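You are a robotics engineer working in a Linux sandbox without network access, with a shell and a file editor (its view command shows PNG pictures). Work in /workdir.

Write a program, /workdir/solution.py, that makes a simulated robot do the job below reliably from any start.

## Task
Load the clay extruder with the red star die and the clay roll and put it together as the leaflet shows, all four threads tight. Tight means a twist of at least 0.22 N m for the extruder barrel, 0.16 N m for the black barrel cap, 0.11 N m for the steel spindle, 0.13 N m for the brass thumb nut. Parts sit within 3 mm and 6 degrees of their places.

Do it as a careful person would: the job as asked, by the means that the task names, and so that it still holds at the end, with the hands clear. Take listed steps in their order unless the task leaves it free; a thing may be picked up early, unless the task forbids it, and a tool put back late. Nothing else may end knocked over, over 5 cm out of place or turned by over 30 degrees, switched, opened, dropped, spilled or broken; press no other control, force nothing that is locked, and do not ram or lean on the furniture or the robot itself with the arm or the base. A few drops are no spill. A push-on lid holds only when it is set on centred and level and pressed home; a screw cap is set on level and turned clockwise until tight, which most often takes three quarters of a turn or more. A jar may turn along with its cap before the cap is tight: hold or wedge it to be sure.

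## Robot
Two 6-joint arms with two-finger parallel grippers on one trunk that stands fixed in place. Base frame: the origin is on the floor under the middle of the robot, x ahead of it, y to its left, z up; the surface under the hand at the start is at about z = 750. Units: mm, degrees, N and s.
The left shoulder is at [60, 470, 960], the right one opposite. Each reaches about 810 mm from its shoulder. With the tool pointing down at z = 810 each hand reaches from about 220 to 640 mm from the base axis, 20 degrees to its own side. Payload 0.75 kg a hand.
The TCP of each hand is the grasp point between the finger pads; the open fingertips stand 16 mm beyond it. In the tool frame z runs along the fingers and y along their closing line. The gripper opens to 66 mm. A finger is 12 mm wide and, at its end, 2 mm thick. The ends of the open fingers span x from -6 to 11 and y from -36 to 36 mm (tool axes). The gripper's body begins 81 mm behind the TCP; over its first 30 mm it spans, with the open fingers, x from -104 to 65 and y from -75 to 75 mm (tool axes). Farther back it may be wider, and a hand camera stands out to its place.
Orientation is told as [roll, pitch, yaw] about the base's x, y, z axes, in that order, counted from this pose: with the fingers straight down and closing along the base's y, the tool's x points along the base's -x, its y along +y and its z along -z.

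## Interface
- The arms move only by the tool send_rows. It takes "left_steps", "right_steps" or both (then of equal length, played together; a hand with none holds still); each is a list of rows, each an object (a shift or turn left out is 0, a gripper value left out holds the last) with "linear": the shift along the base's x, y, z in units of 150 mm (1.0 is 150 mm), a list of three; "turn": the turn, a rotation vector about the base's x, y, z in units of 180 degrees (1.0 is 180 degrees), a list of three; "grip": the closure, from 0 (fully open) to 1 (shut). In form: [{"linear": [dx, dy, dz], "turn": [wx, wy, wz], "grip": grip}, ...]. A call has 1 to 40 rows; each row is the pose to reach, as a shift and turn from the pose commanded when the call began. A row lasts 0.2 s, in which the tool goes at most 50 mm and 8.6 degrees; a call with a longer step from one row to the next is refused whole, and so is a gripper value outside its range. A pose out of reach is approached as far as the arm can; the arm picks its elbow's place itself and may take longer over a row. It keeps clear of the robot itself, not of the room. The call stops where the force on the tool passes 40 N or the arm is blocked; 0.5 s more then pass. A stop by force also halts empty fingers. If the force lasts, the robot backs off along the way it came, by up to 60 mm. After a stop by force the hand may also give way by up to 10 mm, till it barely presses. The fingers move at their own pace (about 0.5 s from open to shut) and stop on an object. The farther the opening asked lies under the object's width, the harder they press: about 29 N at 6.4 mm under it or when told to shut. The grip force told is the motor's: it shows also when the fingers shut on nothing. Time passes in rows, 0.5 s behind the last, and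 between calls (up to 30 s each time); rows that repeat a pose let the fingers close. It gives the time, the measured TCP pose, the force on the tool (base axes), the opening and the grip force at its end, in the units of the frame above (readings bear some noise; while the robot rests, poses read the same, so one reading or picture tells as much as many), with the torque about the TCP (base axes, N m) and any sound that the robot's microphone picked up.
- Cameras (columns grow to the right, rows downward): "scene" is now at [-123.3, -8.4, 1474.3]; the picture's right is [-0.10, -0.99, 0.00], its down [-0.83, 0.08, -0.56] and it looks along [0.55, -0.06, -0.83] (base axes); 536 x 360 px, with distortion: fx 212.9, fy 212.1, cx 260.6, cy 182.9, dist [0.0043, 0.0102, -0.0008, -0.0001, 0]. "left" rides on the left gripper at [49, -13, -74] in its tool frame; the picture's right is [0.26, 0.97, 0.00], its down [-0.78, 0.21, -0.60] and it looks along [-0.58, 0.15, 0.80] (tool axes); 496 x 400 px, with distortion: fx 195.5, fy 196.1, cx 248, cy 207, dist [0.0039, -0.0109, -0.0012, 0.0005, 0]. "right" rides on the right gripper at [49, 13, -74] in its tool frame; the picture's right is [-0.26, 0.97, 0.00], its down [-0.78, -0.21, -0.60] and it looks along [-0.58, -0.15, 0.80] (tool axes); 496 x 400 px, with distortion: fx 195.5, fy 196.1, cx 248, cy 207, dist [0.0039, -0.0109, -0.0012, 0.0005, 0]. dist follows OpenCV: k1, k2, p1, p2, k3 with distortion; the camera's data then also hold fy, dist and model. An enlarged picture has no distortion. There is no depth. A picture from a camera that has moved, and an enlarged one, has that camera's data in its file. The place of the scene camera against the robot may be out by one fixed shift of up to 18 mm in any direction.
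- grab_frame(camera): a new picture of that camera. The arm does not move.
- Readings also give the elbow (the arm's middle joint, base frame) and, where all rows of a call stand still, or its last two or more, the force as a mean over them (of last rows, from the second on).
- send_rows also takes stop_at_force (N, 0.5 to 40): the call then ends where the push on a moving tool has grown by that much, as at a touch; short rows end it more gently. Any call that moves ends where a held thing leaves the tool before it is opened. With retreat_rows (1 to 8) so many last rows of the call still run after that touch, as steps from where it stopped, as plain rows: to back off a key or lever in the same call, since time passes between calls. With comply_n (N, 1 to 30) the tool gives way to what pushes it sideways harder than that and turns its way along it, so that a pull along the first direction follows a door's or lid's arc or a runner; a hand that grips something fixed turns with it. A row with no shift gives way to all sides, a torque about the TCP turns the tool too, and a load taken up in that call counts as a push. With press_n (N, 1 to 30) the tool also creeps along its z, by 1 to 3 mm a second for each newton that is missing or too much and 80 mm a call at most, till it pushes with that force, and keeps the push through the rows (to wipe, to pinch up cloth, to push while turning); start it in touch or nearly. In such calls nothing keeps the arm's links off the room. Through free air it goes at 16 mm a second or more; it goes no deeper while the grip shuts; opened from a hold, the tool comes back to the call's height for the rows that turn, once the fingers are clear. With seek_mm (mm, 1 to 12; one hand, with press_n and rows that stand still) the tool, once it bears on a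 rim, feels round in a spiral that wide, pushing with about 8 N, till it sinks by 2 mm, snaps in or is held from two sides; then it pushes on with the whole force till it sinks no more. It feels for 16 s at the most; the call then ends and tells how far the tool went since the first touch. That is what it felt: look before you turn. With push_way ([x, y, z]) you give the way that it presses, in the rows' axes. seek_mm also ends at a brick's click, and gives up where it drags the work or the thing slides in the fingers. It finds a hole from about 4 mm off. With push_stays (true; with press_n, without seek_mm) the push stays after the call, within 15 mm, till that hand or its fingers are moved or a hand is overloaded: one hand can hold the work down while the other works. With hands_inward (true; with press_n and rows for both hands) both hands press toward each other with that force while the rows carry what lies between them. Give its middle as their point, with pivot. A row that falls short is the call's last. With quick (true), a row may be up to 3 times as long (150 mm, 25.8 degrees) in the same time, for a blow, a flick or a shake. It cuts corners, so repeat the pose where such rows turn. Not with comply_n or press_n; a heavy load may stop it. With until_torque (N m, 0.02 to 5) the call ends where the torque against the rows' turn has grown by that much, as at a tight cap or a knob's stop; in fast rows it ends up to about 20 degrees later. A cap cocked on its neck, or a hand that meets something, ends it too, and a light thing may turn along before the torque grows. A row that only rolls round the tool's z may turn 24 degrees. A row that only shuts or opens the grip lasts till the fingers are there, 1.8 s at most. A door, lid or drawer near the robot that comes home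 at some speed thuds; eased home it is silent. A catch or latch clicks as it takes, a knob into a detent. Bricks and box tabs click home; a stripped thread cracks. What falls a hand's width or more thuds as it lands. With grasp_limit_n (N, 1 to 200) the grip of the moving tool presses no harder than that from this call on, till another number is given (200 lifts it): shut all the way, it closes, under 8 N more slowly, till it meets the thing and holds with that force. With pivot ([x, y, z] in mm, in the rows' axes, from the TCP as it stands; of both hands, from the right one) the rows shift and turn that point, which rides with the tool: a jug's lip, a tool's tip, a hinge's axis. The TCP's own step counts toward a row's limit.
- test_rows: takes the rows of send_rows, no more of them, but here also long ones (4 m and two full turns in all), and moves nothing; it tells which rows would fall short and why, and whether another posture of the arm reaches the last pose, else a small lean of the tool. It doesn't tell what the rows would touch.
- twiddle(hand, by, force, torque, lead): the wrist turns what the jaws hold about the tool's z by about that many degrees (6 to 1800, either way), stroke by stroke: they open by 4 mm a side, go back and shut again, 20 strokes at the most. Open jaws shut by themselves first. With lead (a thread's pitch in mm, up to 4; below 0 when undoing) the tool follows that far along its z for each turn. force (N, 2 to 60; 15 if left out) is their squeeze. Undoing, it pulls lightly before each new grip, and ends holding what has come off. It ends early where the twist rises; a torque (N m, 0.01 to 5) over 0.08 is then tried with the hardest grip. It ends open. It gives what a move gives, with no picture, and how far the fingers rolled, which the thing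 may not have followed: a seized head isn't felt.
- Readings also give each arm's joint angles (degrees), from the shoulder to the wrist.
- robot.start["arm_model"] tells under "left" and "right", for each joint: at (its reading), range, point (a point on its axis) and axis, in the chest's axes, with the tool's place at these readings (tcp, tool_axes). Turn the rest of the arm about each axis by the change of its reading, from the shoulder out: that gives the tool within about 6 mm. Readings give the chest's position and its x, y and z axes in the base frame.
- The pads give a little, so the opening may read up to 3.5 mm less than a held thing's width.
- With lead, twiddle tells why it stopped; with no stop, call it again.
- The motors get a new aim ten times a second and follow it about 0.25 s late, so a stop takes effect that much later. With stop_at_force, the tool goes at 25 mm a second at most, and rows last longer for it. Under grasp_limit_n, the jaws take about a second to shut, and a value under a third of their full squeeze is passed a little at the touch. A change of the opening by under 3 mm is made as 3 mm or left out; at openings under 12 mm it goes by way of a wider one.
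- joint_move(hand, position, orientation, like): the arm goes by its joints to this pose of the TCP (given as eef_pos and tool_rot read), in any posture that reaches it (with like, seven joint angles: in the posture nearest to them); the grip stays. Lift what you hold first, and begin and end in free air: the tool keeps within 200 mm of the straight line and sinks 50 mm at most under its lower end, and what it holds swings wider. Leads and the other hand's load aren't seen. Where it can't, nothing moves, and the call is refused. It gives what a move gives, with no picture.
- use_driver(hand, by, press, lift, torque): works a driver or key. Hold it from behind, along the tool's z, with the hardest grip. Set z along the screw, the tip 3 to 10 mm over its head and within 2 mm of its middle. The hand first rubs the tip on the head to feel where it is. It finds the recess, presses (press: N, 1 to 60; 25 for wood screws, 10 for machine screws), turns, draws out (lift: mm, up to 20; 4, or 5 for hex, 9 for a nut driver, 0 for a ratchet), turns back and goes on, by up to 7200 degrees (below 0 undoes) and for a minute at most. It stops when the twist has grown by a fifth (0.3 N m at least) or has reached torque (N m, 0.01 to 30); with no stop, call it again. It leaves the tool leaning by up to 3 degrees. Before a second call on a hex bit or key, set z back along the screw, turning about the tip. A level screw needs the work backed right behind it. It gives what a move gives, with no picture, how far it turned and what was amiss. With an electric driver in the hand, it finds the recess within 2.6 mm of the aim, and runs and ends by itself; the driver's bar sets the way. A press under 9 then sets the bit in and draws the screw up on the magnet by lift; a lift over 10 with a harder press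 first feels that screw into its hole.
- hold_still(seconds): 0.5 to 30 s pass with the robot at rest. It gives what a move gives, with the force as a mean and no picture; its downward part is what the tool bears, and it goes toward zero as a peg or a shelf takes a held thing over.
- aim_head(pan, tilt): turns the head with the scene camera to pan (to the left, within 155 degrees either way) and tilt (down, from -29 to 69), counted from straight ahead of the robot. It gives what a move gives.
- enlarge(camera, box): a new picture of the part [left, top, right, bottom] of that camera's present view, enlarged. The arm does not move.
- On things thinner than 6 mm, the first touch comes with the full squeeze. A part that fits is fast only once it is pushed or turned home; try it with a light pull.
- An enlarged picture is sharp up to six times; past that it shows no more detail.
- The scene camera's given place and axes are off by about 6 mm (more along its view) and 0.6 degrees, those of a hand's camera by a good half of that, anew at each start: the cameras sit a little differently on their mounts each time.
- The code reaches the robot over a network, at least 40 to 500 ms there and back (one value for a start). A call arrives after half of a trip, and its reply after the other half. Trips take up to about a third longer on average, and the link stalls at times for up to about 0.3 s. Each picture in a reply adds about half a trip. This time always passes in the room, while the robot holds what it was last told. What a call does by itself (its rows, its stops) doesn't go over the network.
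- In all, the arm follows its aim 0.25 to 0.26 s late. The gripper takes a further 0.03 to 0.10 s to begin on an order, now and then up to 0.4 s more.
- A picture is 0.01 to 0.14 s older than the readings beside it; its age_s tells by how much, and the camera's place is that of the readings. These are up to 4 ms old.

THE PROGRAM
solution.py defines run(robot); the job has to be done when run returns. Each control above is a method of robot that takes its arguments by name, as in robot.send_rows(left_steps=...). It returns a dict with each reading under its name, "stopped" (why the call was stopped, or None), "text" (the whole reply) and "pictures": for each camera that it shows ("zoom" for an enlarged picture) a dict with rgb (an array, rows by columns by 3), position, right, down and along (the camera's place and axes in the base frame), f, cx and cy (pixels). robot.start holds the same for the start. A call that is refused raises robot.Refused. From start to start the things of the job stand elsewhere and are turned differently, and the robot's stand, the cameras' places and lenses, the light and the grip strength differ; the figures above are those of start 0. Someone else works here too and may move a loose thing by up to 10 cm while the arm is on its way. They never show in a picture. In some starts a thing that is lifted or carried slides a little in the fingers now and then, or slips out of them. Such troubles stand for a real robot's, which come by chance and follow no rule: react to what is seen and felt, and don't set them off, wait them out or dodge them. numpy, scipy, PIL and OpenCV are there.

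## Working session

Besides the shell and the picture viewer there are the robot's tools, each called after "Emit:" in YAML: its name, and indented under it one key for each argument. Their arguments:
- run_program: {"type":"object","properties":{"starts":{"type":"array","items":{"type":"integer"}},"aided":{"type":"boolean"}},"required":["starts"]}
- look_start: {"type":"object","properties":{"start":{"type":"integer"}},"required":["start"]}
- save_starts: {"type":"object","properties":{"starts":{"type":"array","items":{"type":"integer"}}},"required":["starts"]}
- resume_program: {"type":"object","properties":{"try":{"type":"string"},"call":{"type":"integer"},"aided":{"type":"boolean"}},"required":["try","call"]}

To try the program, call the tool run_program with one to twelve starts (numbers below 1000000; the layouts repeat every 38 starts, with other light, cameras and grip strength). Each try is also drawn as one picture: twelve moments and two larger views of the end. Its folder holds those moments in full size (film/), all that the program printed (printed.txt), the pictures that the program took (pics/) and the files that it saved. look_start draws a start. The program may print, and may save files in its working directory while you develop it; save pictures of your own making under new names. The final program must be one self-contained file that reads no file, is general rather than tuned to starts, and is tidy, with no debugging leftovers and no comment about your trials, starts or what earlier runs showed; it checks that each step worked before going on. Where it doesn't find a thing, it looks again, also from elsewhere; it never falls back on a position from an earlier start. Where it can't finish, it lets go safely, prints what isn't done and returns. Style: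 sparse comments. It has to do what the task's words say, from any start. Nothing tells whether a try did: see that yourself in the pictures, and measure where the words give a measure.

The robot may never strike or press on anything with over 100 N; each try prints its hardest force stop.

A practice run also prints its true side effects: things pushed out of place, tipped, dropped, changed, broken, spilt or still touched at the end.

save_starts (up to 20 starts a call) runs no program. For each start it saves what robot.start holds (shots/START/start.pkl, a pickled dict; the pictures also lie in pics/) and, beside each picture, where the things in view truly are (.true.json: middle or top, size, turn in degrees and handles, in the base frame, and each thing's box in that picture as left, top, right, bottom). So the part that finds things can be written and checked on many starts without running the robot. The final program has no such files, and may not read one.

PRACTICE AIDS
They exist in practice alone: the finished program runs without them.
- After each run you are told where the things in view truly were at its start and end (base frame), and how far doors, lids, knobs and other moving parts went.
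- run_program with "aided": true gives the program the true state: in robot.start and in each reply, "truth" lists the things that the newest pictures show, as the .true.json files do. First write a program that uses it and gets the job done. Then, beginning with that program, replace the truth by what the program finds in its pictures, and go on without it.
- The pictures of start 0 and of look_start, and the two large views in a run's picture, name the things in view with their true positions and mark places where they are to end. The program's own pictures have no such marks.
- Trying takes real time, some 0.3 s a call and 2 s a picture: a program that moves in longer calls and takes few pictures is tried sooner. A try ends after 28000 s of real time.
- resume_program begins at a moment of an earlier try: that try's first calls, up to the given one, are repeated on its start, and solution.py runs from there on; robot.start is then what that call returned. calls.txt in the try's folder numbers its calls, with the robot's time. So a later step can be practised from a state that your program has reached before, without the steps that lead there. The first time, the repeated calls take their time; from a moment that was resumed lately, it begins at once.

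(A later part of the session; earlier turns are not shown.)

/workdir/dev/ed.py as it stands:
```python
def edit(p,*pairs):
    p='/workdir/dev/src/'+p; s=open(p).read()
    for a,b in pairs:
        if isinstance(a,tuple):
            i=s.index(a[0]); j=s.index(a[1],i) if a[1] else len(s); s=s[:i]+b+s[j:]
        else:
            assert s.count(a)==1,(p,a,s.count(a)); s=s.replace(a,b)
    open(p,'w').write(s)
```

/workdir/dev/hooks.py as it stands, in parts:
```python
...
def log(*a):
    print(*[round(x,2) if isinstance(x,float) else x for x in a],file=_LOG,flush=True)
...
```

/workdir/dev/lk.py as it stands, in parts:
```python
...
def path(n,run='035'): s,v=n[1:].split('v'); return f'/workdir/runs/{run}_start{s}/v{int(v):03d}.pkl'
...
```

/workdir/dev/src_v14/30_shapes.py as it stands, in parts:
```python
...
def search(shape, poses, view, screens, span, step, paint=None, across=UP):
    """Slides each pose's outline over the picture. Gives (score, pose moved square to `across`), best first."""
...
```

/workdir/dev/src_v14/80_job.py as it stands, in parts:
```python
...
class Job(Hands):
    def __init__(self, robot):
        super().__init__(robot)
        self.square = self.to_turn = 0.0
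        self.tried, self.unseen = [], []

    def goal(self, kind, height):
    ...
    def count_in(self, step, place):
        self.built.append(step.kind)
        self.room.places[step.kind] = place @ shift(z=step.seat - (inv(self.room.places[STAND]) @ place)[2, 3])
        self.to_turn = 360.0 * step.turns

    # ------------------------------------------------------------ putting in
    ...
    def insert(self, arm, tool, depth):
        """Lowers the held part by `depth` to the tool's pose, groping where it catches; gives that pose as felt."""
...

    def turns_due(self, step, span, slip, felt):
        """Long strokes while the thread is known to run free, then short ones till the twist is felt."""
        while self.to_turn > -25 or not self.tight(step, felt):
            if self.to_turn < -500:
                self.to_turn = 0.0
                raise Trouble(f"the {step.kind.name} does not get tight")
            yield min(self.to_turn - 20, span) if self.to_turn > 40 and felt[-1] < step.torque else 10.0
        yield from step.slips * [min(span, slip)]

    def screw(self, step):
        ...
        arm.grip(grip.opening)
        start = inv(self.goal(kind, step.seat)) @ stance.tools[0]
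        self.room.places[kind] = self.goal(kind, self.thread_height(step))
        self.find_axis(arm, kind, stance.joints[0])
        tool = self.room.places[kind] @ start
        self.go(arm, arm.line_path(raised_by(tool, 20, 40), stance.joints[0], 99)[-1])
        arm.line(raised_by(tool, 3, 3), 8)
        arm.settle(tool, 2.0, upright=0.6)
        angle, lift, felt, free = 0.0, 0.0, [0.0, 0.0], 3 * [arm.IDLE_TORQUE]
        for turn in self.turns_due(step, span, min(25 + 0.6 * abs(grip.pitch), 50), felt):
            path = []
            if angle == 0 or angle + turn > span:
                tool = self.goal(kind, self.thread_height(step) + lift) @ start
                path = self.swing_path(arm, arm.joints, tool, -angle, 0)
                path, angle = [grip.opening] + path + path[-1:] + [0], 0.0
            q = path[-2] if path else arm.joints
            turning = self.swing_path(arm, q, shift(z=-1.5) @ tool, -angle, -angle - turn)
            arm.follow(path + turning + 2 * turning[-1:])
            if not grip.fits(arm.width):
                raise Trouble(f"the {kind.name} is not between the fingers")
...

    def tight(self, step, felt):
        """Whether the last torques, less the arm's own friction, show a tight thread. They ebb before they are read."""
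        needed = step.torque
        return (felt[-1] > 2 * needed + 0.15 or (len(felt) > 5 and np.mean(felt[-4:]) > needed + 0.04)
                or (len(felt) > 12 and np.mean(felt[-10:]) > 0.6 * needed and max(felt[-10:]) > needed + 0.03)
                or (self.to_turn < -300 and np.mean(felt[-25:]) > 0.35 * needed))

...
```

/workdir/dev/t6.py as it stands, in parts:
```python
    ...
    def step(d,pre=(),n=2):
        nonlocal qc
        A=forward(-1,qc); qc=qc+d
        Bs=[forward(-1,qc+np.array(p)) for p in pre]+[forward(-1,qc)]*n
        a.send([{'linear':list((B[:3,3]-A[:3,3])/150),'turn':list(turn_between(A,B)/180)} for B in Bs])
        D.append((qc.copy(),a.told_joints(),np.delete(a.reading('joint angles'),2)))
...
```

```bash
cd /workdir/dev; cat > /tmp/e3.py <<'E'
import sys; sys.path.insert(0,'/workdir/dev')
from ed import edit
edit('80_job.py',
("""        self.square = self.to_turn = 0.0
        self.tried, self.unseen = [], []
""","""        self.square = self.to_turn = self.slips = 0.0
        self.tried, self.unseen, self.felt = [], [], []
"""),
("        self.to_turn = 360.0 * step.turns\n","        self.to_turn, self.felt, self.slips = 360.0 * step.turns, [0.0, 0.0], 0\n"),
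("def turns_due(self, step, span, slip, felt):","def turns_due(self, step, span, slip):"),
("while self.to_turn > -25 or not self.tight(step, felt):","while not self.slips and (self.to_turn > -25 or not self.tight(step)):"),
("self.to_turn > 40 and felt[-1] < step.torque else 10.0","self.to_turn > 40 and self.felt[-1] < step.torque else 10.0"),
("""        yield from step.slips * [min(span, slip)]
""","""        while self.slips < step.slips:
            self.slips += 1
            yield min(span, slip)
"""),
("angle, lift, felt, free = 0.0, 0.0, [0.0, 0.0], 3 * [arm.IDLE_TORQUE]","angle, lift, felt, free = 0.0, 0.0, self.felt, 3 * [arm.IDLE_TORQUE]"),
("50), felt):","50)):"),
("if angle == 0 or angle + turn > span:","if angle == 0 or angle + turn > span or self.slips:"),
("def tight(self, step, felt):","def tight(self, step):"),
("        needed = step.torque\n","        needed, felt = step.torque, self.felt\n"),
("self.square = self.to_turn = self.slips = 0.0","self.square, self.to_turn, self.slips = 0.0, 0.0, 0"))
E
python3 /tmp/e3.py; python3 build.py hooks.py dev.py t15.py; cd ../runs; awk '/SAVED cap/{f=1} f' 058_start160/log.txt | grep -vE "settle|cal | stroke " | cut -c1-200 | head -130
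```

```text
468|582 SAVED cap
469|582 look v52 spindle 0.36 [ 0. -0. -0.] [ 1.9 -1.6  0. ]
469|582 absent spindle 0.36
survey sta0.87 die1.25 die1.21 nut1.13 bar1.12 sli1.04 spi1.01
477|582 plan spindle 10.03 3.6 right -60 [-5.85  0.   51.47] None
481|591 look v54 spindle 0.71 [-1.   0.1 -0.6] [ 0.1  0.2 -0. ]
481|591 look v54 spindle 0.62 wide [0.  0.6 0. ]
486|598 shut 28.7 29.4
487|600 lift 1.36
490|602 look v55 spindle 0.84 [-3.1  0.5  0.6] [ 1.1 -1.6 -1.5]
496|608 look v56 barrel cap 0.94 [-0.1 -0.  -0. ] [-1.9  0.9  0.2]
496|608 placing 3.46 [48.56 48.55 45.87  0.1  29.02  0.78]
501|612 look v57 spindle 0.82 [ 0.4  0.4 -0. ] [ 0.5  0.7 -0.1]
501|612 short 0.0
507|618 over [-0.41 -0.43 14.15] [-0.14  0.05  0.23]
508|620 down 0 [ 2.03  1.86 12.5 ] [ 0.73 -0.62  0.09] [7.5 6.6 6.2]
509|621 down 0 [ 2.15  2.07 12.51] [ 0.77 -0.73  0.01] [14.4 14.6  4.8]
510|624 down 1 [-0.98  3.2  12.46] [ 0.62 -0.45 -0.13] [15.  21.   0.5]
511|629 down 2 [-0.12  1.23 12.85] [ 0.55 -0.38 -0.23] [11.  13.5 -0.9]
512|634 down 3 [ 0.36  4.1  12.85] [ 0.51 -0.42 -0.11] [15.9 21.4  1.6]
513|639 down 4 [-2.71  2.84 12.96] [ 0.58 -0.49 -0.22] [ 3.9  7.9 -2.6]
514|644 down 5 [ 1.72  2.23 12.68] [ 0.77 -0.44 -0.26] [13.7 16.9 -0.1]
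515|648 down 6 [-1.28  5.36 13.07] [ 0.69 -0.37 -0.06] [16.6 20.8  2.4]
516|653 down 7 [-2.46  0.39 13.15] [ 0.7  -0.22 -0.09] [14.7 20.  -1. ]
517|658 down 8 [ 2.27  3.82 12.67] [ 0.66 -0.41 -0.24] [17.6 21.   1.3]
518|663 down 9 [-3.72  4.75 13.08] [ 0.77 -0.44  0.14] [12.7 16.5 -0.5]
519|668 down 10 [ 0.83  0.46 12.97] [ 0.58 -0.63 -0.29] [16.2 21.9  0.7]
520|673 down 11 [-0.12  6.37 12.87] [ 0.73 -0.33 -0.18] [15.2 18.4  0.6]
521|678 down 12 [-3.19  1.02 13.44] [ 0.55 -0.38 -0.24] [15.1 19.4  0.7]
522|683 down 13 [ 3.29  1.63 13.17] [ 0.55 -0.53 -0.3 ] [16.4 20.1  1. ]
525|685 look v58 spindle 0.81 [-0.1  0.1 -0. ] [1.3 1.  0.2]
526|685 rest [ 5.03 -3.07 13.21] 0.73 T(0,-3) z181-256 yaw-146 tilt5
531|689 look v59 barrel cap 0.91 [ 0.   0.1 -0. ] [-0.6 -0.1  0.3]
531|689 placing 3.47 [48.76 47.58 47.75 -0.98 27.91  1.32]
536|693 look v60 spindle 0.84 [ 0.1 -0.2 -0. ] [0.6 0.8 0. ]
536|693 short 0.0
539|696 over [ 0.07 -0.25 15.29] [-0.13 -0.07  0.04]
540|698 down 0 [ 1.    0.35 13.06] [ 0.2  -0.31  0.02] [0.4 1.3 5.4]
541|699 down 0 [ 2.11  1.77 12.81] [ 1.01 -0.62 -0.08] [5.  5.8 6. ]
542|703 down 1 [ 0.33 -1.68  5.43] [-0.31  0.17 -0.08] [12.2 14.7 -2.9]
543|704 down 0 [1.75 1.11 5.13] [ 0.5  -0.58  0.1 ] [7.1 6.7 7.2]
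544|708 down 1 [-0.56  1.66  4.94] [ 0.35 -0.   -0.  ] [12.8 17.1  1.4]
545|712 down 2 [-1.21  0.77  4.65] [ 0.24 -0.27  0.08] [14.  19.4  1.1]
546|717 down 3 [-0.69  3.12  4.65] [ 0.13 -0.39 -0.08] [14.6 19.7  1.1]
549|719 look v61 spindle 0.8 [-5.5  2.6  0. ] [-0.4 -1.4  2.2]
551|720 look v62 spindle 0.77 wide [-5.  -5.3 -0.7]
552|720 rest [-2.59 -0.98  7.21] 5.62 T(-6,-5) z171-250 yaw-145 tilt18
557|726 look v63 barrel cap 0.98 [ 0.1 -0.  -0. ] [1.4 1.9 0.4]
557|726 placing 3.01 [ 42.66  49.52  48.01  46.24  30.59 -51.68]
562|730 look v64 spindle 0.81 [-0.   0.1  0. ] [ 0.3  0.9 -0.2]
562|730 short 0.0
568|736 over [ 0.21 -0.63 16.74] [-0.2  -0.01 -0.07]
569|737 down 0 [ 1.35  0.71 15.75] [ 0.52 -0.39 -0.26] [4.3 4.1 6.2]
570|741 down 1 [-0.03 -1.35  9.52] [-0.09 -0.06 -0.06] [-16.3 -12.4  -0.5]
571|742 down 0 [0.86 1.55 8.02] [ 0.6  -0.28 -0.02] [5.6 4.6 5.7]
572|743 down 0 [1.09 2.04 7.8 ] [ 0.81 -0.54 -0.09] [1.6 2.  4.2]
573|747 down 1 [0.1  0.7  7.81] [ 0.43 -0.59 -0.34] [-12.8  -9.6   2.5]
574|752 down 2 [ 0.97 -0.55  7.22] [ 0.48 -0.51 -0.46] [-14.4 -10.6   2.7]
575|756 down 3 [-0.05  2.31  6.62] [ 0.22 -0.33 -0.18] [-14.6 -10.5   2.3]
576|761 down 4 [-4.37  1.18  5.71] [ 0.13 -0.11  0.1 ] [-14.1 -10.7   2.2]
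577|762 down 0 [0.67 1.66 5.62] [ 0.84 -0.5  -0.19] [2.8 2.6 5.8]
578|766 down 1 [ 0.74 -1.46 -1.6 ] [-0.04 -0.02 -0.3 ] [-16.4 -12.4   0.5]
581|768 look v65 spindle 0.52 [ 3.2 -1.9 -0.1] [-0.1  1.4 -3. ]
583|770 look v66 spindle 0.78 wide [-4.4 -7.8 -0.7]
584|770 rest [-28.98   0.37   3.32] 33.8 T(-7,-9) z163-242 yaw-130 tilt36
585|772 TROUBLE the spindle does not go in put_in Trouble
587|775 lift 4.76
590|779 look v67 spindle 0.93 [-1.8  1.  -1.3] [-0.7 -0.8 -0.5]
survey sta0.87 die1.25 die1.23 nut1.14 bar1.13 sli1.04 spi0.80 sta0.88 die1.25 die1.23 bar1.15 nut1.13 spi1.05 sli1.04
615|793 plan spindle 5.02 3.6 left -90 [-8.   0.  45.5] None
619|803 look v70 spindle 0.93 [ 0.4 -0.2  0. ] [ 1.4  1.5 -3.3]
625|810 shut 28.7 28.4
   # 626 send_rows stopped: stopped in row 6 (left hand): the held thing left the tool; the commanded pose is now the measured one
626|812 TROUBLE the left arm: stopped in row 6 (left hand): the held thing left the tool; the commanded pose is now the measured one fetch/pick/lift/back_off/follow/check Trouble
survey sta0.88 die1.25 die1.22 bar1.14 nut1.13 sli1.04 spi0.80 sta0.88 die1.25 die1.22 nut1.13 bar1.13 spi1.06 sli1.04
647|820 plan spindle 6.53 3.6 right -105 [-8.35  0.   44.76] None
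651|830 look v73 spindle 0.78 [ 0.3 -0.2  0.1] [ 0.6 -0.2 -0.3]
651|830 look v73 spindle 0.79 wide [ 0.1 -0.1 -0.1]
657|838 shut 29.1 29.1
658|840 lift 3.53
661|843 look v74 spindle 0.84 [ 0.1 -0.1  0.9] [0.8 1.1 0.3]
664|845 look v75 barrel cap 0.89 [ 0.  -0.1  0. ] [-1.   2.6  0.7]
664|845 placing 2.16 [ 40.56  60.69  55.73 -39.27 -51.63  37.03]
672|851 look v76 spindle 0.85 [-2.3  1.6  0. ] [-0.5 -0.9 -0.9]
672|851 short 0.0
674|854 over [-0.02  0.31 16.34] [-0.57  0.18 -0.54]
675|855 down 0 [-1.02  0.8  14.27] [ 0.27 -0.18  0.14] [-12.9 -11.4   6.2]
676|856 down 0 [-0.89  0.77 14.31] [ 0.6  -0.1   0.17] [-11.7  -9.9   6.8]
677|860 down 1 [ 1.44 -0.11 14.  ] [ 0.4  -0.45 -0.29] [-13.8 -10.7   6.3]
678|864 down 2 [ 0.46 -0.53 13.95] [ 0.12 -0.34 -0.29] [-13.5 -10.5   6. ]
679|869 down 3 [ 1.18  1.1  13.91] [ 0.41 -0.39 -0.28] [-14.2 -12.2   5.2]
680|874 down 4 [-1.36 -0.96 13.69] [-0.18 -0.28 -0.39] [-14.2 -11.    5.6]
681|879 down 5 [ 0.8  -1.11  7.84] [-0.65 -0.12 -0.09] [-13.6 -11.1   4.6]
682|880 down 0 [ 0.3  -0.77  1.87] [-0.11 -0.02 -0.05] [-11.4 -11.6   4.2]
683|881 down 0 [ 0.4  -0.56  1.82] [ 0.16 -0.19  0.13] [-14.5 -14.3   6.3]
686|883 look v77 spindle 0.91 [-2.8  1.  -0. ] [-0.2 -1.6 -0.2]
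687|883 rest [-3.68 -0.83  1.74] 2.63 T(0,1) z171-242 yaw-163 tilt0
691|890 strokes left -40 4.47 90 [ 48.14  38.68  56.36 -35.17  63.08  63.16] [ 28.08  40.5   53.08  35.98  66.61 -65.85]
698|902 look v78 spindle 0.79 [0.1 0.  0. ] [-0.6 -1.7 -0.3]
729|1025 free 0.18
736|1032 look v79 spindle 0.74 [-0. -0. -0.] [1.1 0.9 0.1]
739|1034 square 0.87 15.31 -74.92 T(0,0) z165-236 yaw-164 tilt0
survey sta0.89 die1.25 die1.22 bar1.17 nut1.11 sli1.04
749|1036 look v82 spindle 0.89 [-0.  -0.1  0. ] [-0.1  0.2 -1.1]
750|1036 inspect spindle 0.89 [-0.21 -0.01 -1.1 ] -15.31 T(0,0) z165-236 yaw-164 tilt0
750|1036 SAVED spindle
751|1036 look v83 handle bar 0.5 wide [1.9 0.9 0.7]
751|1036 absent handle bar 0.5
survey sta0.90 die1.25 die1.22 bar1.12 nut1.11 sli1.04
759|1036 plan handle bar 13.46 4.66 right 0 [-0.  0. 18.] [351.   7. 778.]
763|1046 look v85 handle bar 0.25 [-0.   0.  -2.5] [13.  -0.7 -0.1]
763|1046 look v85 handle bar 0.35 wide [12.7 -7.   0.1]
763|1046 look v85 handle bar 0.48 wide [ 8.7 -6.8 -0.1]
763|1046 TROUBLE the handle bar is not where it was fetch/pick/sight Trouble
survey sta0.90 die1.25 die1.22 nut1.11 sli1.04 bar0.75 sta0.90 die1.25 die1.23 nut1.11 sli1.04 bar1.00
783|1054 plan handle bar 14.42 4.66 right 0 [-0.  0. 18.] [351.   7. 778.]
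787|1064 look v88 handle bar 0.84 [-0.  -0.   1.6] [1.6 1.4 0.5]
787|1064 look v88 handle bar 0.81 wide [ 1.6  1.3 -0. ]
792|1070 shut 20.9 28.9
793|1072 lift 2.97
796|1074 look v89 handle bar 0.92 [-0.4 -0.2  0.3] [ 0.3 -0.1 -2.5]
799|1077 look v90 handle bar 0.89 [ 0.8 -0.5 -0.5] [ 0.8 -0.  -0.7]
survey sta0.91 die1.25 die1.23 nut1.11 sli1.04 bar0.56
814|1088 plan handle bar 6.72 4.66 left 34 [ 7.31  0.   18.12] None
818|1096 look v92 handle bar 1.0 [0.8 0.6 1.4] [-1.2  0.8 -0.9]
824|1102 shut 20.9 29.1
825|1105 lift 2.33
828|1107 look v93 handle bar 0.97 [-0.4 -0.7 -0. ] [ 0.1 -0.   0.2]
834|1112 look v94 spindle 0.74 [-0.  0. -0.] [-0.3  0.4 -0.4]
837|1114 square 0.76 0.21 -74.76 T(0,0) z165-236 yaw-164 tilt0
```

```bash
cd /workdir/runs; ls -d 0[0-4]*_start* | wc -l; for d in 0[0-4]*_start* 05[0-2]_start*; do rm -rf $d/pics $d/v*.pkl $d/s[0-9]*.pkl; done; df -h /workdir | tail -1
```

```text
145
/dev/vda        252G   33G   49G  40% /
```

Emit:
run_program:
  starts: [163,167,169,170,171,172,173,174,175,176,177,178]
  aided: true

```text
start 163: the program ran to its end; ended at 1296 s after 861 calls; force stops 0; side effects: none; picture: runs/059_start163/film.png
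truly, at the start (base frame, mm): extruder stand middle [442.0, -337.0, 797.0], turned -169.0 degrees; red star die middle [458.0, 114.0, 769.0], turned 125.0 degrees; red clay roll middle [274.0, -90.0, 788.0], turned 94.0 degrees; brass piston middle [405.0, 185.0, 772.0], turned -35.0 degrees; orange handle bar middle [312.0, -177.0, 766.0], turned -77.0 degrees; white catch slide middle [344.0, 45.0, 768.0], turned -152.0 degrees; extruder barrel middle [545.0, 257.0, 783.0], turned 90.0 degrees; black barrel cap middle [485.0, -217.0, 780.0], turned -106.0 degrees; steel spindle middle [375.0, -151.0, 775.0], turned 139.0 degrees; brass thumb nut middle [376.0, -222.0, 766.0], turned -6.0 degrees; extruder ware board middle [428.0, -21.0, 763.0], turned -89.0 degrees; blue round die middle [331.0, 138.0, 769.0], turned -89.0 degrees; yellow square die middle [330.0, 288.0, 769.0], turned -89.0 degrees; extruder leaflet middle [727.0, 17.0, 883.0], turned -95.0 degrees
truly, at the end (base frame, mm): extruder stand middle [443.0, -336.0, 797.0], turned -169.0 degrees; red star die middle [442.0, -336.0, 835.0], turned -47.0 degrees; red clay roll middle [443.0, -336.0, 872.0], turned 57.0 degrees; brass piston middle [443.0, -336.0, 912.0], turned 132.0 degrees; orange handle bar middle [442.0, -336.0, 979.0], turned -149.0 degrees; white catch slide middle [440.0, -321.0, 780.0], turned 11.0 degrees; extruder barrel middle [443.0, -336.0, 868.0], turned -163.0 degrees; black barrel cap middle [443.0, -336.0, 923.0], turned -116.0 degrees; steel spindle middle [443.0, -336.0, 960.0], turned -146.0 degrees; brass thumb nut middle [443.0, -336.0, 991.0], turned -27.0 degrees; yellow square die middle [330.0, 288.0, 769.0], turned -89.0 degrees; blue round die middle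 [332.0, 138.0, 769.0], turned -89.0 degrees
Setback: the piston is not where it was.
The extruder is loaded and put together.

start 167: the program ran to its end; ended at 1361 s after 902 calls; force stops 0; side effects: none; picture: runs/059_start167/film.png
truly, at the start (base frame, mm): extruder stand middle [550.0, 80.0, 797.0], turned -90.0 degrees; red star die middle [557.0, 335.0, 769.0], turned -95.0 degrees; red clay roll middle [566.0, 281.0, 788.0], turned 14.0 degrees; brass piston middle [311.0, 356.0, 762.0], turned 28.0 degrees; orange handle bar middle [353.0, -139.0, 766.0], turned -113.0 degrees; white catch slide middle [404.0, 24.0, 768.0], turned 111.0 degrees; extruder barrel middle [569.0, 219.0, 783.0], turned 45.0 degrees; black barrel cap middle [521.0, -134.0, 780.0], turned -26.0 degrees; steel spindle middle [441.0, -186.0, 775.0], turned 49.0 degrees; brass thumb nut middle [311.0, -2.0, 756.0], turned 106.0 degrees; blue round die middle [395.0, 240.0, 769.0], turned -90.0 degrees; yellow square die middle [395.0, 390.0, 769.0], turned -90.0 degrees; extruder ware board middle [490.0, 80.0, 763.0], turned -90.0 degrees
truly, at the end (base frame, mm): extruder stand middle [551.0, 81.0, 797.0], turned -91.0 degrees; orange handle bar middle [551.0, 81.0, 979.0], turned -63.0 degrees; white catch slide middle [536.0, 80.0, 780.0], turned 89.0 degrees; extruder barrel middle [551.0, 81.0, 868.0], turned 157.0 degrees; black barrel cap middle [551.0, 81.0, 923.0], turned -92.0 degrees; steel spindle middle [551.0, 81.0, 960.0], turned -66.0 degrees; brass thumb nut middle [551.0, 81.0, 991.0], turned 42.0 degrees; yellow square die middle [396.0, 390.0, 769.0], turned -90.0 degrees; blue round die middle [395.0, 240.0, 769.0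], turned -90.0 degrees
Setback: the left arm: stopped in row 8 (left hand): the held thing left the tool; the commanded pose is now the measured one.
Setback: the right arm: stopped in row 7 (right hand): the held thing left the tool; the commanded pose is now the measured one.
The extruder is loaded and put together.

start 169: the program ran to its end; ended at 1510 s after 924 calls; force stops 0; side effects: none; picture: runs/059_start169/film.png
truly, at the start (base frame, mm): extruder stand middle [500.0, 80.0, 797.0], turned -90.0 degrees; red star die middle [452.0, 241.0, 769.0], turned -73.0 degrees; red clay roll middle [542.0, 339.0, 788.0], turned 52.0 degrees; brass piston middle [382.0, 176.0, 772.0], turned 1.0 degrees; orange handle bar middle [312.0, -198.0, 766.0], turned 9.0 degrees; white catch slide middle [310.0, -59.0, 768.0], turned 14.0 degrees; extruder barrel middle [555.0, 247.0, 783.0], turned 10.0 degrees; black barrel cap middle [472.0, -94.0, 780.0], turned 104.0 degrees; steel spindle middle [501.0, -179.0, 775.0], turned -104.0 degrees; brass thumb nut middle [450.0, -216.0, 766.0], turned 69.0 degrees; blue round die middle [345.0, 240.0, 769.0], turned -90.0 degrees; extruder ware board middle [440.0, 80.0, 763.0], turned -90.0 degrees; yellow square die middle [345.0, 390.0, 769.0], turned -90.0 degrees; extruder leaflet middle [720.0, 97.0, 883.0], turned -91.0 degrees
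truly, at the end (base frame, mm): extruder stand middle [498.0, 83.0, 797.0], turned -90.0 degrees; orange handle bar middle [499.0, 83.0, 979.0], turned 121.0 degrees; white catch slide middle [484.0, 82.0, 780.0], turned 89.0 degrees; extruder barrel middle [498.0, 83.0, 868.0], turned 120.0 degrees; black barrel cap middle [498.0, 83.0, 923.0], turned -159.0 degrees; steel spindle middle [498.0, 83.0, 960.0], turned 120.0 degrees; brass thumb nut middle [498.0, 83.0, 991.0], turned 94.0 degrees; yellow square die middle [345.0, 391.0, 769.0], turned -90.0 degrees; blue round die middle [345.0, 241.0, 769.0], turned -90.0 degrees
Setback: the right arm: stopped (right hand): the held thing left the tool; the commanded pose is now the measured one.
The extruder is loaded and put together.

start 170: the program ran to its end; ended at 1544 s after 895 calls; force stops 0; side effects: none; picture: runs/059_start170/film.png
truly, at the start (base frame, mm): extruder stand middle [550.0, -20.0, 797.0], turned -90.0 degrees; red star die middle [453.0, 166.0, 769.0], turned -61.0 degrees; red clay roll middle [492.0, 323.0, 788.0], turned -90.0 degrees; brass piston middle [509.0, 265.0, 772.0], turned -100.0 degrees; orange handle bar middle [441.0, -226.0, 766.0], turned -35.0 degrees; white catch slide middle [402.0, -102.0, 768.0], turned -13.0 degrees; extruder barrel middle [402.0, 37.0, 783.0], turned 78.0 degrees; black barrel cap middle [683.0, -302.0, 770.0], turned -156.0 degrees; steel spindle middle [344.0, -282.0, 775.0], turned -4.0 degrees; brass thumb nut middle [453.0, -318.0, 766.0], turned -12.0 degrees; blue round die middle [395.0, 140.0, 769.0], turned -90.0 degrees; yellow square die middle [395.0, 290.0, 769.0], turned -90.0 degrees; extruder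 ware board middle [490.0, -20.0, 763.0], turned -90.0 degrees
truly, at the end (base frame, mm): extruder stand middle [553.0, -20.0, 797.0], turned -91.0 degrees; orange handle bar middle [553.0, -20.0, 979.0], turned 83.0 degrees; white catch slide middle [538.0, -21.0, 780.0], turned 89.0 degrees; extruder barrel middle [553.0, -20.0, 868.0], turned 105.0 degrees; black barrel cap middle [553.0, -20.0, 923.0], turned -155.0 degrees; steel spindle middle [553.0, -20.0, 960.0], turned -97.0 degrees; brass thumb nut middle [553.0, -20.0, 991.0], turned 7.0 degrees; yellow square die middle [396.0, 290.0, 769.0], turned -90.0 degrees; blue round die middle [396.0, 140.0, 769.0], turned -90.0 degrees
Setback: the piston is not where it was.
The extruder is loaded and put together.

start 171: the program ran to its end; ended at 1532 s after 826 calls; force stops 0; side effects: none; picture: runs/059_start171/film.png
truly, at the start (base frame, mm): extruder stand middle [550.0, -20.0, 797.0], turned -90.0 degrees; red star die middle [621.0, 258.0, 769.0], turned -106.0 degrees; red clay roll middle [624.0, 144.0, 788.0], turned -63.0 degrees; brass piston middle [311.0, 122.0, 762.0], turned 169.0 degrees; orange handle bar middle [500.0, -336.0, 766.0], turned 130.0 degrees; white catch slide middle [370.0, -15.0, 768.0], turned 118.0 degrees; extruder barrel middle [463.0, 298.0, 783.0], turned 13.0 degrees; black barrel cap middle [525.0, -179.0, 780.0], turned 92.0 degrees; steel spindle middle [309.0, -254.0, 765.0], turned -103.0 degrees; brass thumb nut middle [450.0, -141.0, 766.0], turned -19.0 degrees; blue round die middle [395.0, 140.0, 769.0], turned -90.0 degrees; yellow square die middle [395.0, 290.0, 769.0], turned -90.0 degrees; extruder ware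 board middle [490.0, -20.0, 763.0], turned -90.0 degrees
truly, at the end (base frame, mm): extruder stand middle [554.0, -21.0, 797.0], turned -90.0 degrees; red star die middle [553.0, -20.0, 835.0], turned -61.0 degrees; red clay roll middle [555.0, -21.0, 872.0], turned -87.0 degrees; orange handle bar middle [554.0, -20.0, 979.0], turned 56.0 degrees; white catch slide middle [539.0, -20.0, 780.0], turned 91.0 degrees; extruder barrel middle [554.0, -21.0, 868.0], turned 108.0 degrees; black barrel cap middle [554.0, -21.0, 923.0], turned 35.0 degrees; steel spindle middle [554.0, -21.0, 960.0], turned -123.0 degrees; brass thumb nut middle [554.0, -21.0, 991.0], turned -102.0 degrees; yellow square die middle [396.0, 291.0, 769.0], turned -90.0 degrees; blue round die middle [396.0, 141.0, 769.0], turned -90.0 degrees
The extruder is loaded and put together.

start 172: the program ran to its end; ended at 1476 s after 848 calls; force stops 0; side effects: none; picture: runs/059_start172/film.png
truly, at the start (base frame, mm): extruder stand middle [550.0, -20.0, 797.0], turned -90.0 degrees; red star die middle [609.0, 270.0, 769.0], turned -10.0 degrees; red clay roll middle [383.0, 225.0, 788.0], turned 117.0 degrees; brass piston middle [586.0, 211.0, 772.0], turned 28.0 degrees; orange handle bar middle [462.0, -328.0, 766.0], turned -67.0 degrees; white catch slide middle [327.0, -165.0, 767.0], turned 2.0 degrees; extruder barrel middle [382.0, -7.0, 783.0], turned 174.0 degrees; black barrel cap middle [542.0, -313.0, 780.0], turned 80.0 degrees; steel spindle middle [668.0, -298.0, 765.0], turned -152.0 degrees; brass thumb nut middle [365.0, -82.0, 766.0], turned 8.0 degrees; blue round die middle [395.0, 140.0, 769.0], turned -90.0 degrees; extruder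 ware board middle [490.0, -20.0, 763.0], turned -90.0 degrees; yellow square die middle [395.0, 290.0, 769.0], turned -90.0 degrees
truly, at the end (base frame, mm): extruder stand middle [551.0, -19.0, 797.0], turned -90.0 degrees; red star die middle [551.0, -18.0, 835.0], turned -98.0 degrees; red clay roll middle [551.0, -19.0, 872.0], turned -127.0 degrees; brass piston middle [552.0, -19.0, 912.0], turned 70.0 degrees; orange handle bar middle [551.0, -19.0, 979.0], turned -118.0 degrees; white catch slide middle [536.0, -19.0, 780.0], turned -89.0 degrees; extruder barrel middle [551.0, -19.0, 868.0], turned -163.0 degrees; black barrel cap middle [551.0, -19.0, 923.0], turned -1.0 degrees; steel spindle middle [551.0, -19.0, 960.0], turned -113.0 degrees; brass thumb nut middle [551.0, -19.0, 991.0], turned -108.0 degrees; yellow square die middle [395.0, 291.0, 769.0], turned -90.0 degrees; blue round die middle [395.0, 141.0, 769.0], turned -90.0 degrees
The extruder is loaded and put together.

start 173: the program ran to its end; ended at 1284 s after 893 calls; force stops 0; side effects: none; picture: runs/059_start173/film.png
truly, at the start (base frame, mm): extruder stand middle [517.0, -26.0, 797.0], turned -179.0 degrees; red star die middle [623.0, 218.0, 760.0], turned -62.0 degrees; red clay roll middle [473.0, 294.0, 788.0], turned -3.0 degrees; brass piston middle [548.0, 242.0, 772.0], turned 124.0 degrees; orange handle bar middle [551.0, -187.0, 766.0], turned 108.0 degrees; white catch slide middle [396.0, -241.0, 768.0], turned -178.0 degrees; extruder barrel middle [561.0, 117.0, 783.0], turned 20.0 degrees; black barrel cap middle [486.0, -305.0, 780.0], turned -68.0 degrees; steel spindle middle [622.0, -283.0, 765.0], turned 118.0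 degrees; brass thumb nut middle [553.0, -378.0, 766.0], turned 171.0 degrees; blue round die middle [354.0, 125.0, 769.0], turned -91.0 degrees; yellow square die middle [355.0, 275.0, 769.0], turned -91.0 degrees; extruder ware board middle [447.0, -36.0, 763.0], turned -91.0 degrees; extruder leaflet middle [712.0, -38.0, 883.0], turned -91.0 degrees
truly, at the end (base frame, mm): extruder stand middle [519.0, -25.0, 797.0], turned -180.0 degrees; red star die middle [520.0, -24.0, 835.0], turned -110.0 degrees; red clay roll middle [520.0, -25.0, 872.0], turned 87.0 degrees; brass piston middle [519.0, -25.0, 912.0], turned -176.0 degrees; orange handle bar middle [519.0, -24.0, 979.0], turned 43.0 degrees; white catch slide middle [520.0, -10.0, 780.0], turned -180.0 degrees; extruder barrel middle [519.0, -25.0, 868.0], turned -165.0 degrees; black barrel cap middle [519.0, -25.0, 923.0], turned -158.0 degrees; steel spindle middle [519.0, -25.0, 960.0], turned -137.0 degrees; brass thumb nut middle [519.0, -25.0, 991.0], turned 102.0 degrees; yellow square die middle [356.0, 276.0, 769.0], turned -91.0 degrees; blue round die middle [354.0, 126.0, 769.0], turned -91.0 degrees
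The extruder is loaded and put together.

start 174: the program ran to its end; ended at 1309 s after 937 calls; force stops 0; side effects: none; picture: runs/059_start174/film.png
truly, at the start (base frame, mm): extruder stand middle [486.0, -23.0, 797.0], turned -19.0 degrees; red star die middle [444.0, 401.0, 769.0], turned 7.0 degrees; red clay roll middle [435.0, 148.0, 788.0], turned 135.0 degrees; brass piston middle [307.0, 190.0, 772.0], turned 7.0 degrees; orange handle bar middle [330.0, -74.0, 766.0], turned -112.0 degrees; white catch slide middle [332.0, 84.0, 768.0], turned -1.0 degrees; extruder barrel middle [518.0, 330.0, 783.0], turned 127.0 degrees; black barrel cap middle [582.0, -258.0, 780.0], turned -171.0 degrees; steel spindle middle [498.0, -212.0, 775.0], turned 151.0 degrees; brass thumb nut middle [413.0, -174.0, 766.0], turned -140.0 degrees; blue round die middle [335.0, 244.0, 769.0], turned -91.0 degrees; extruder ware board middle [427.0, 83.0, 763.0], turned -91.0 degrees; yellow square die middle [337.0, 394.0, 769.0], turned -91.0 degrees
truly, at the end (base frame, mm): extruder stand middle [499.0, -9.0, 797.0], turned -12.0 degrees; red star die middle [499.0, -9.0, 835.0], turned 130.0 degrees; red clay roll middle [500.0, -10.0, 872.0], turned -132.0 degrees; orange handle bar middle [499.0, -9.0, 979.0], turned -109.0 degrees; white catch slide middle [498.0, -24.0, 780.0], turned -12.0 degrees; extruder barrel middle [499.0, -9.0, 868.0], turned 156.0 degrees; black barrel cap middle [499.0, -9.0, 923.0], turned 162.0 degrees; steel spindle middle [499.0, -9.0, 960.0], turned -113.0 degrees; brass thumb nut middle [499.0, -9.0, 991.0], turned 129.0 degrees; yellow square die middle [338.0, 395.0, 769.0], turned -91.0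 degrees; blue round die middle [336.0, 245.0, 769.0], turned -91.0 degrees
Setback: the left arm: stopped in row 5 (left hand): the held thing left the tool; the commanded pose is now the measured one.
Setback: the slide catches on its way in.
The extruder is loaded and put together.

start 175: the program ran to its end; ended at 1253 s after 886 calls; force stops 0; side effects: none; picture: runs/059_start175/film.png
truly, at the start (base frame, mm): extruder stand middle [510.0, -82.0, 797.0], turned 88.0 degrees; red star die middle [288.0, 176.0, 769.0], turned -98.0 degrees; red clay roll middle [548.0, 162.0, 788.0], turned -10.0 degrees; brass piston middle [397.0, 193.0, 772.0], turned -164.0 degrees; orange handle bar middle [302.0, -29.0, 766.0], turned -123.0 degrees; white catch slide middle [413.0, -398.0, 768.0], turned 89.0 degrees; extruder barrel middle [424.0, 65.0, 783.0], turned -151.0 degrees; black barrel cap middle [558.0, -391.0, 780.0], turned 18.0 degrees; steel spindle middle [387.0, -283.0, 775.0], turned -42.0 degrees; brass thumb nut middle [290.0, -170.0, 766.0], turned -33.0 degrees; blue round die middle [345.0, 90.0, 769.0], turned -90.0 degrees; extruder ware board middle [440.0, -70.0, 763.0], turned -90.0 degrees; yellow square die middle [345.0, 240.0, 769.0], turned -90.0 degrees; extruder leaflet middle [724.0, -15.0, 883.0], turned -90.0 degrees
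truly, at the end (base frame, mm): extruder stand middle [510.0, -82.0, 797.0], turned 88.0 degrees; red clay roll middle [511.0, -82.0, 872.0], turned 45.0 degrees; brass piston middle [510.0, -82.0, 912.0], turned -170.0 degrees; orange handle bar middle [510.0, -82.0, 979.0], turned -126.0 degrees; white catch slide middle [524.0, -84.0, 780.0], turned 88.0 degrees; extruder barrel middle [510.0, -82.0, 868.0], turned -130.0 degrees; black barrel cap middle [510.0, -82.0, 923.0], turned 44.0 degrees; steel spindle middle [510.0, -82.0, 960.0], turned -129.0 degrees; brass thumb nut middle [510.0, -82.0, 991.0], turned 103.0 degrees; yellow square die middle [345.0, 240.0, 769.0], turned -90.0 degrees
Setback: the right arm: stopped (right hand): the held thing left the tool; the commanded pose is now the measured one.
The extruder is loaded and put together.

start 176: the program ran to its end; ended at 1441 s after 843 calls; force stops 0; side effects: none; picture: runs/059_start176/film.png
truly, at the start (base frame, mm): extruder stand middle [553.0, -48.0, 797.0], turned -90.0 degrees; red star die middle [586.0, 235.0, 769.0], turned -131.0 degrees; red clay roll middle [603.0, 116.0, 788.0], turned 31.0 degrees; brass piston middle [516.0, 295.0, 772.0], turned -13.0 degrees; orange handle bar middle [339.0, -148.0, 766.0], turned -127.0 degrees; white catch slide middle [402.0, 49.0, 768.0], turned -173.0 degrees; extruder barrel middle [330.0, 167.0, 778.0], turned 110.0 degrees; black barrel cap middle [613.0, -362.0, 780.0], turned -135.0 degrees; steel spindle middle [491.0, -318.0, 775.0], turned 20.0 degrees; brass thumb nut middle [527.0, -232.0, 766.0], turned -7.0 degrees; blue round die middle [396.0, 139.0, 769.0], turned -91.0 degrees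; yellow square die middle [395.0, 290.0, 769.0], turned -90.0 degrees; extruder ware board middle [490.0, -20.0, 763.0], turned -90.0 degrees
truly, at the end (base frame, mm): extruder stand middle [555.0, -47.0, 797.0], turned -91.0 degrees; red star die middle [554.0, -46.0, 835.0], turned 136.0 degrees; red clay roll middle [554.0, -48.0, 872.0], turned -32.0 degrees; brass piston middle [554.0, -46.0, 912.0], turned -32.0 degrees; orange handle bar middle [554.0, -47.0, 979.0], turned 31.0 degrees; white catch slide middle [540.0, -46.0, 780.0], turned 90.0 degrees; extruder barrel middle [555.0, -47.0, 868.0], turned 114.0 degrees; black barrel cap middle [555.0, -47.0, 923.0], turned -42.0 degrees; steel spindle middle [555.0, -47.0, 960.0], turned -150.0 degrees; brass thumb nut middle [555.0, -47.0, 991.0], turned 100.0 degrees; yellow square die middle [396.0, 291.0, 769.0], turned -90.0 degrees; blue round die middle [397.0, 140.0, 769.0], turned -91.0 degrees
The extruder is loaded and put together.

start 177: the program ran to its end; ended at 1285 s after 920 calls; force stops 0; side effects: none; picture: runs/059_start177/film.png
truly, at the start (base frame, mm): extruder stand middle [550.0, 30.0, 797.0], turned -90.0 degrees; red star die middle [610.0, 259.0, 769.0], turned -25.0 degrees; red clay roll middle [609.0, -89.0, 788.0], turned -24.0 degrees; brass piston middle [320.0, 151.0, 767.0], turned -40.0 degrees; orange handle bar middle [507.0, -256.0, 766.0], turned -155.0 degrees; white catch slide middle [548.0, 163.0, 768.0], turned -101.0 degrees; extruder barrel middle [428.0, 123.0, 783.0], turned -4.0 degrees; black barrel cap middle [646.0, -254.0, 780.0], turned 174.0 degrees; steel spindle middle [337.0, -68.0, 775.0], turned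 -171.0 degrees; brass thumb nut middle [337.0, 96.0, 766.0], turned 37.0 degrees; blue round die middle [395.0, 190.0, 769.0], turned -90.0 degrees; extruder ware board middle [490.0, 30.0, 763.0], turned -90.0 degrees; yellow square die middle [395.0, 340.0, 769.0], turned -90.0 degrees
truly, at the end (base frame, mm): extruder stand middle [560.0, 21.0, 797.0], turned -90.0 degrees; orange handle bar middle [560.0, 21.0, 979.0], turned -169.0 degrees; white catch slide middle [545.0, 20.0, 780.0], turned -90.0 degrees; extruder barrel middle [560.0, 21.0, 868.0], turned 156.0 degrees; black barrel cap middle [560.0, 21.0, 923.0], turned 141.0 degrees; steel spindle middle [560.0, 21.0, 960.0], turned -173.0 degrees; brass thumb nut middle [560.0, 21.0, 991.0], turned 54.0 degrees; yellow square die middle [398.0, 338.0, 769.0], turned -90.0 degrees; blue round die middle [398.0, 188.0, 769.0], turned -90.0 degrees
Setback: the left arm: stopped in row 22 (left hand): the held thing left the tool; the commanded pose is now the measured one.
The extruder is loaded and put together.

start 178: the program ran to its end; ended at 1446 s after 847 calls; force stops 0; side effects: none; picture: runs/059_start178/film.png
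truly, at the start (base frame, mm): extruder stand middle [500.0, 30.0, 797.0], turned -90.0 degrees; red star die middle [452.0, 147.0, 769.0], turned 158.0 degrees; red clay roll middle [477.0, 331.0, 788.0], turned 173.0 degrees; brass piston middle [281.0, 151.0, 772.0], turned -81.0 degrees; orange handle bar middle [378.0, -217.0, 766.0], turned -155.0 degrees; white catch slide middle [351.0, 269.0, 768.0], turned -96.0 degrees; extruder barrel middle [459.0, 233.0, 783.0], turned 172.0 degrees; black barrel cap middle [502.0, -116.0, 780.0], turned 102.0 degrees; steel spindle middle [567.0, -326.0, 775.0], turned -170.0 degrees; brass thumb nut middle [263.0, -155.0, 756.0], turned 178.0 degrees; blue round die middle [345.0, 190.0, 769.0], turned -90.0 degrees; extruder ware board middle [440.0, 30.0, 763.0], turned -90.0 degrees; yellow square die middle [345.0, 340.0, 769.0], turned -90.0 degrees; extruder leaflet middle [712.0, -24.0, 883.0], turned -89.0 degrees
truly, at the end (base frame, mm): extruder stand middle [502.0, 29.0, 797.0], turned -90.0 degrees; orange handle bar middle [502.0, 29.0, 979.0], turned -140.0 degrees; white catch slide middle [487.0, 27.0, 780.0], turned 90.0 degrees; extruder barrel middle [502.0, 29.0, 868.0], turned 86.0 degrees; black barrel cap middle [502.0, 29.0, 923.0], turned 46.0 degrees; steel spindle middle [502.0, 29.0, 960.0], turned -144.0 degrees; brass thumb nut middle [502.0, 29.0, 991.0], turned 22.0 degrees; yellow square die middle [346.0, 339.0, 769.0], turned -90.0 degrees; blue round die middle [346.0, 189.0, 769.0], turned -90.0 degrees
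The extruder is loaded and put together.
```

```bash
cd /workdir/runs; cat > /tmp/tight.py <<'E'
import sys,glob,re
for d in sorted(sum([glob.glob(f'/workdir/runs/{p}_start*') for p in sys.argv[1:]],[])):
    rows=[];out=[]
    for l in open(d+'/log.txt'):
        p=l.split()
        if len(p)>2 and p[1]=='stroke':
            m=re.search(r'yaw(-?\d+)',l); rows.append((float(p[2]),float(p[4]),float(p[5]),int(m.group(1)) if m else None))
        if len(p)>2 and p[1]=='SAVED':
            r=[x for x in rows if x[3] is not None]
            if r:
                end=r[-1][3]; k=next(i for i in range(len(r)) if all(abs((x[3]-end+180)%360-180)<=3 for x in r[i:]))
                out.append(f"{p[2][:3]}: over {r[k][0]-r[-1][0]:.0f} max {max(x[2] for x in r):.2f} at {r[k][0]:.0f}")
            rows=[]
    print(d[-12:],' | '.join(out))
E
python3 /tmp/tight.py 058 059; grep -B14 -A3 "TROUBLE" 059_start177/log.txt | cut -c1-170; grep -B12 -A25 "catches" 059_start174/log.txt | grep -v settle | cut -c1-170
```

```text
058_start152 bar: over 20 max 0.42 at -20 | cap: over 10 max 0.60 at -20 | spi: over 30 max 0.26 at -2 | nut: over 167 max 0.26 at -42
058_start154 bar: over 20 max 0.46 at -10 | cap: over 20 max 0.40 at -10 | spi: over 20 max 0.25 at -40 | nut: over 217 max 0.21 at -40
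058_start155 bar: over 10 max 0.72 at -190 | cap: over 10 max 0.77 at -20 | spi: over 30 max 0.47 at 0 | nut: over 145 max 0.25 at -30
058_start156 bar: over 20 max 0.43 at -10 | cap: over 20 max 0.62 at -12 | spi: over 20 max 0.18 at -10 | nut: over 197 max 0.23 at -22
058_start157 bar: over 10 max 0.77 at -20 | cap: over 20 max 0.64 at -10 | spi: over 20 max 0.42 at -10 | nut: over 177 max 0.25 at -30
058_start158 bar: over 10 max 0.49 at -20 | cap: over 20 max 0.97 at -10 | spi: over 20 max 0.39 at -12 | nut: over 177 max 0.27 at -12
058_start160 bar: over 10 max 0.50 at -18 | cap: over 10 max 0.67 at -17 | spi: over 20 max 0.32 at -12 | nut: over 177 max 0.18 at -32
058_start161 bar: over 10 max 0.72 at -20 | cap: over 20 max 0.64 at -12 | spi: over 20 max 0.28 at -10 | nut: over 167 max 0.27 at -22
058_start163 bar: over 10 max 0.71 at -20 | cap: over 20 max 0.69 at -10 | spi: over 20 max 0.28 at -10 | nut: over 277 max 0.35 at -180
058_start164 bar: over 20 max 0.49 at -19 | cap: over 0 max 0.86 at -30 | spi: over 20 max 0.32 at -13 | nut: over 170 max 0.26 at -60
058_start165 bar: over 20 max 0.48 at -20 | cap: over 20 max 0.44 at -10 | spi: over 30 max 0.29 at 0 | nut: over 217 max 0.26 at -10
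058_start166 bar: over 10 max 0.69 at -20 | cap: over 30 max 0.73 at 0 | spi: over 30 max 0.25 at 1 | nut: over 177 max 0.24 at -22
059_start163 bar: over 30 max 0.61 at -10 | cap: over 20 max 0.66 at -10 | spi: over 30 max 0.39 at -10 | nut: over 95 max 0.31 at -10
059_start167 bar: over 10 max 0.45 at -20 | cap: over 10 max 0.54 at -20 | spi: over 40 max 0.36 at 10 | nut: over 167 max 0.25 at -59
059_start169 bar: over 20 max 0.60 at -10 | cap: over 20 max 0.68 at -10 | spi: over 30 max 0.27 at -10 | nut: over 157 max 0.26 at -52
059_start170 bar: over 10 max 0.59 at -20 | cap: over 10 max 0.91 at -20 | spi: over 10 max 0.27 at -20 | nut: over 180 max 0.26 at -30
059_start171 bar: over 20 max 0.52 at -10 | cap: over 0 max 0.67 at -30 | spi: over 40 max 0.20 at 10 | nut: over 167 max 0.26 at -40
059_start172 bar: over 20 max 0.59 at -10 | cap: over 20 max 0.66 at -10 | spi: over 20 max 0.29 at -17 | nut: over 187 max 0.22 at -50
059_start173 bar: over 10 max 0.46 at -20 | cap: over 10 max 0.50 at -20 | spi: over 20 max 0.38 at -10 | nut: over 177 max 0.25 at -30
059_start174 bar: over 40 max 0.35 at -10 | cap: over 10 max 0.45 at -22 | spi: over 30 max 0.23 at 2 | nut: over 217 max 0.16 at -60
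059_start175 bar: over 20 max 0.69 at -10 | cap: over 20 max 0.74 at -10 | spi: over 30 max 0.34 at 0 | nut: over 177 max 0.24 at -10
059_start176 bar: over 30 max 0.41 at -10 | cap: over 20 max 0.48 at -12 | spi: over 20 max 0.27 at -10 | nut: over 197 max 0.19 at -30
059_start177 bar: over 10 max 0.83 at -20 | cap: over 10 max 0.32 at -30 | spi: over 0 max 0.28 at -42 | nut: over 140 max 0.28 at -90
059_start178 bar: over 10 max 0.65 at -70 | cap: over 10 max 0.91 at -20 | spi: over 20 max 0.38 at -12 | nut: over 147 max 0.19 at -60
739|1114 stroke -10.0 25.5 0.18 0.02 [-1.47  0.73 -2.87] T(0,1) z225-238 yaw119 tilt0
741|1116 stroke -20.0 25.5 0.09 -0.07 [-1.33  1.21 -3.1 ] T(0,1) z225-238 yaw109 tilt0
743|1117 stroke -30.0 25.5 0.1 -0.06 [-1.09  0.9  -2.62] T(0,1) z225-238 yaw100 tilt0
745|1119 stroke -40.0 25.5 0.11 -0.05 [-1.64  0.77 -2.28] T(0,1) z225-238 yaw90 tilt0
747|1120 stroke -50.0 25.5 0.14 -0.02 [-1.15  0.62 -1.9 ] T(0,1) z225-238 yaw80 tilt0
749|1122 stroke -60.0 25.5 0.08 -0.08 [-0.03  0.8   3.44] T(-1,1) z225-238 yaw75 tilt0
751|1126 stroke -70.0 25.5 0.36 0.2 [-1.37 -0.51 -1.28] T(0,0) z225-238 yaw65 tilt0
753|1128 stroke -80.0 25.8 0.4 0.24 [-0.82  0.15 -1.46] T(0,0) z225-238 yaw58 tilt0
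755|1129 stroke -90.0 25.8 0.21 0.05 [-0.71  0.93 -1.36] T(0,0) z225-238 yaw57 tilt0
757|1131 stroke -100.0 25.5 0.23 0.07 [-0.21  0.54 -0.88] T(0,0) z225-238 yaw57 tilt0
759|1132 stroke -110.0 25.5 0.24 0.08 [-0.31  0.25 -0.06] T(0,0) z225-238 yaw57 tilt0
761|1134 stroke -120.0 25.5 0.34 0.18 [-0.53  1.43 -0.05] T(0,0) z225-238 yaw57 tilt0
763|1135 stroke -130.0 25.5 0.44 0.28 [0.09 2.29 0.74] T(0,0) z225-238 yaw54 tilt0
   # 764 send_rows stopped: stopped in row 22 (left hand): the held thing left the tool; the commanded pose is now the measured one
764|1141 TROUBLE the left arm: stopped in row 22 (left hand): the held thing left the tool; the commanded pose is now the measured one screw/follow/check Trouble
survey sta0.71 die1.25 sli1.23 die1.19
777|1147 look v81 thumb nut 0.96 [0. 0. 0.] [-3.4  0.  -2.6]
777|1147 fallen? thumb nut 0.18 0.6
814|1189 look v88 catch slide 0.83 [-0.4 -0.3 -0.2] [-2.9  2.   1.4]
814|1189 look v88 catch slide 0.62 wide [-3.8  8.  -1.3]
819|1196 shut 53.2 22.5
820|1198 lift 2.05
823|1200 look v89 catch slide 0.79 [-1.  -0.1  0.6] [-0.8  0.7  1.4]
825|1201 look v90 catch slide 0.84 wide [-0.2  4.3  1.4]
825|1201 placing 2.33 [  25.7    32.84  111.05   91.48   31.11 -126.18]
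831|1210 look v91 catch slide 0.77 [ 0.3 -0.4 -0.1] [ 0.5  1.  -0.5]
833|1211 look v92 catch slide 0.8 wide [ 0.4  0.8 -0.5]
833|1211 short 0.0
837|1217 TROUBLE the slide catches on its way in put_in/push_slide Trouble
839|1220 lift 2.23
843|1225 look v93 catch slide 0.9 [0.1 2.5 0.2] [0.1 0.5 1.9]
survey sta0.86 die1.23 sli1.22 die1.19 sta0.94 die1.24 sli1.22 die1.19
868|1240 plan catch slide 8.9 6.85 right -40 [-51.84   0.    22.91] None
871|1248 look v96 stand 0.77 [ 0.1 -0.   0.2] [-1.5  3.2  0.8]
871|1248 stop 1.0632434
875|1253 look v97 catch slide 0.68 [1.4 0.3 0. ] [-0.8 -0.3 -2.3]
875|1253 look v97 catch slide 0.8 wide [-0.3 -0.4 -1. ]
881|1260 shut 53.2 21.7
882|1262 lift 0.62
885|1265 look v98 catch slide 0.77 [-0.   0.2 -0.4] [-1.1 -0.3  0.1]
887|1266 look v99 catch slide 0.92 wide [-1.6 -0.2  0.4]
887|1266 placing 3.07 [ 25.09  36.73  96.68  58.93  36.31 -99.44]
892|1271 look v100 catch slide 0.81 [-3.7  0.5 -0.2] [ 0.  -0.3 -3.7]
895|1274 look v101 catch slide 0.85 [-3.7  0.4 -0.1] [ 0.3 -0.3 -3.4]
895|1274 slip? 7.53 7.53
895|1274 short 0.0
898|1280 over [-0.65 -0.57  7.39] [-0.02 -0.09  0.22]
899|1281 down 0 [0.16 0.06 0.98] [ 0.02 -0.09  0.06] [-6.  -4.   3.9]
903|1286 slide 4 3.11 [ -0.46 -23.85  12.78] [-11.5  -8.3   7. ] T(-5,-24) z12-28 yaw-11 tilt0
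905|1289 slide 8 8.35 [ -0.59 -18.59  12.87] [-11.   -7.1   6.6] T(-4,-19) z12-28 yaw-11 tilt0
907|1291 slide 12 11.0 [  0.46 -15.98  12.77] [-12.1  -9.2   7. ] T(-2,-17) z12-28 yaw-11 tilt0
```

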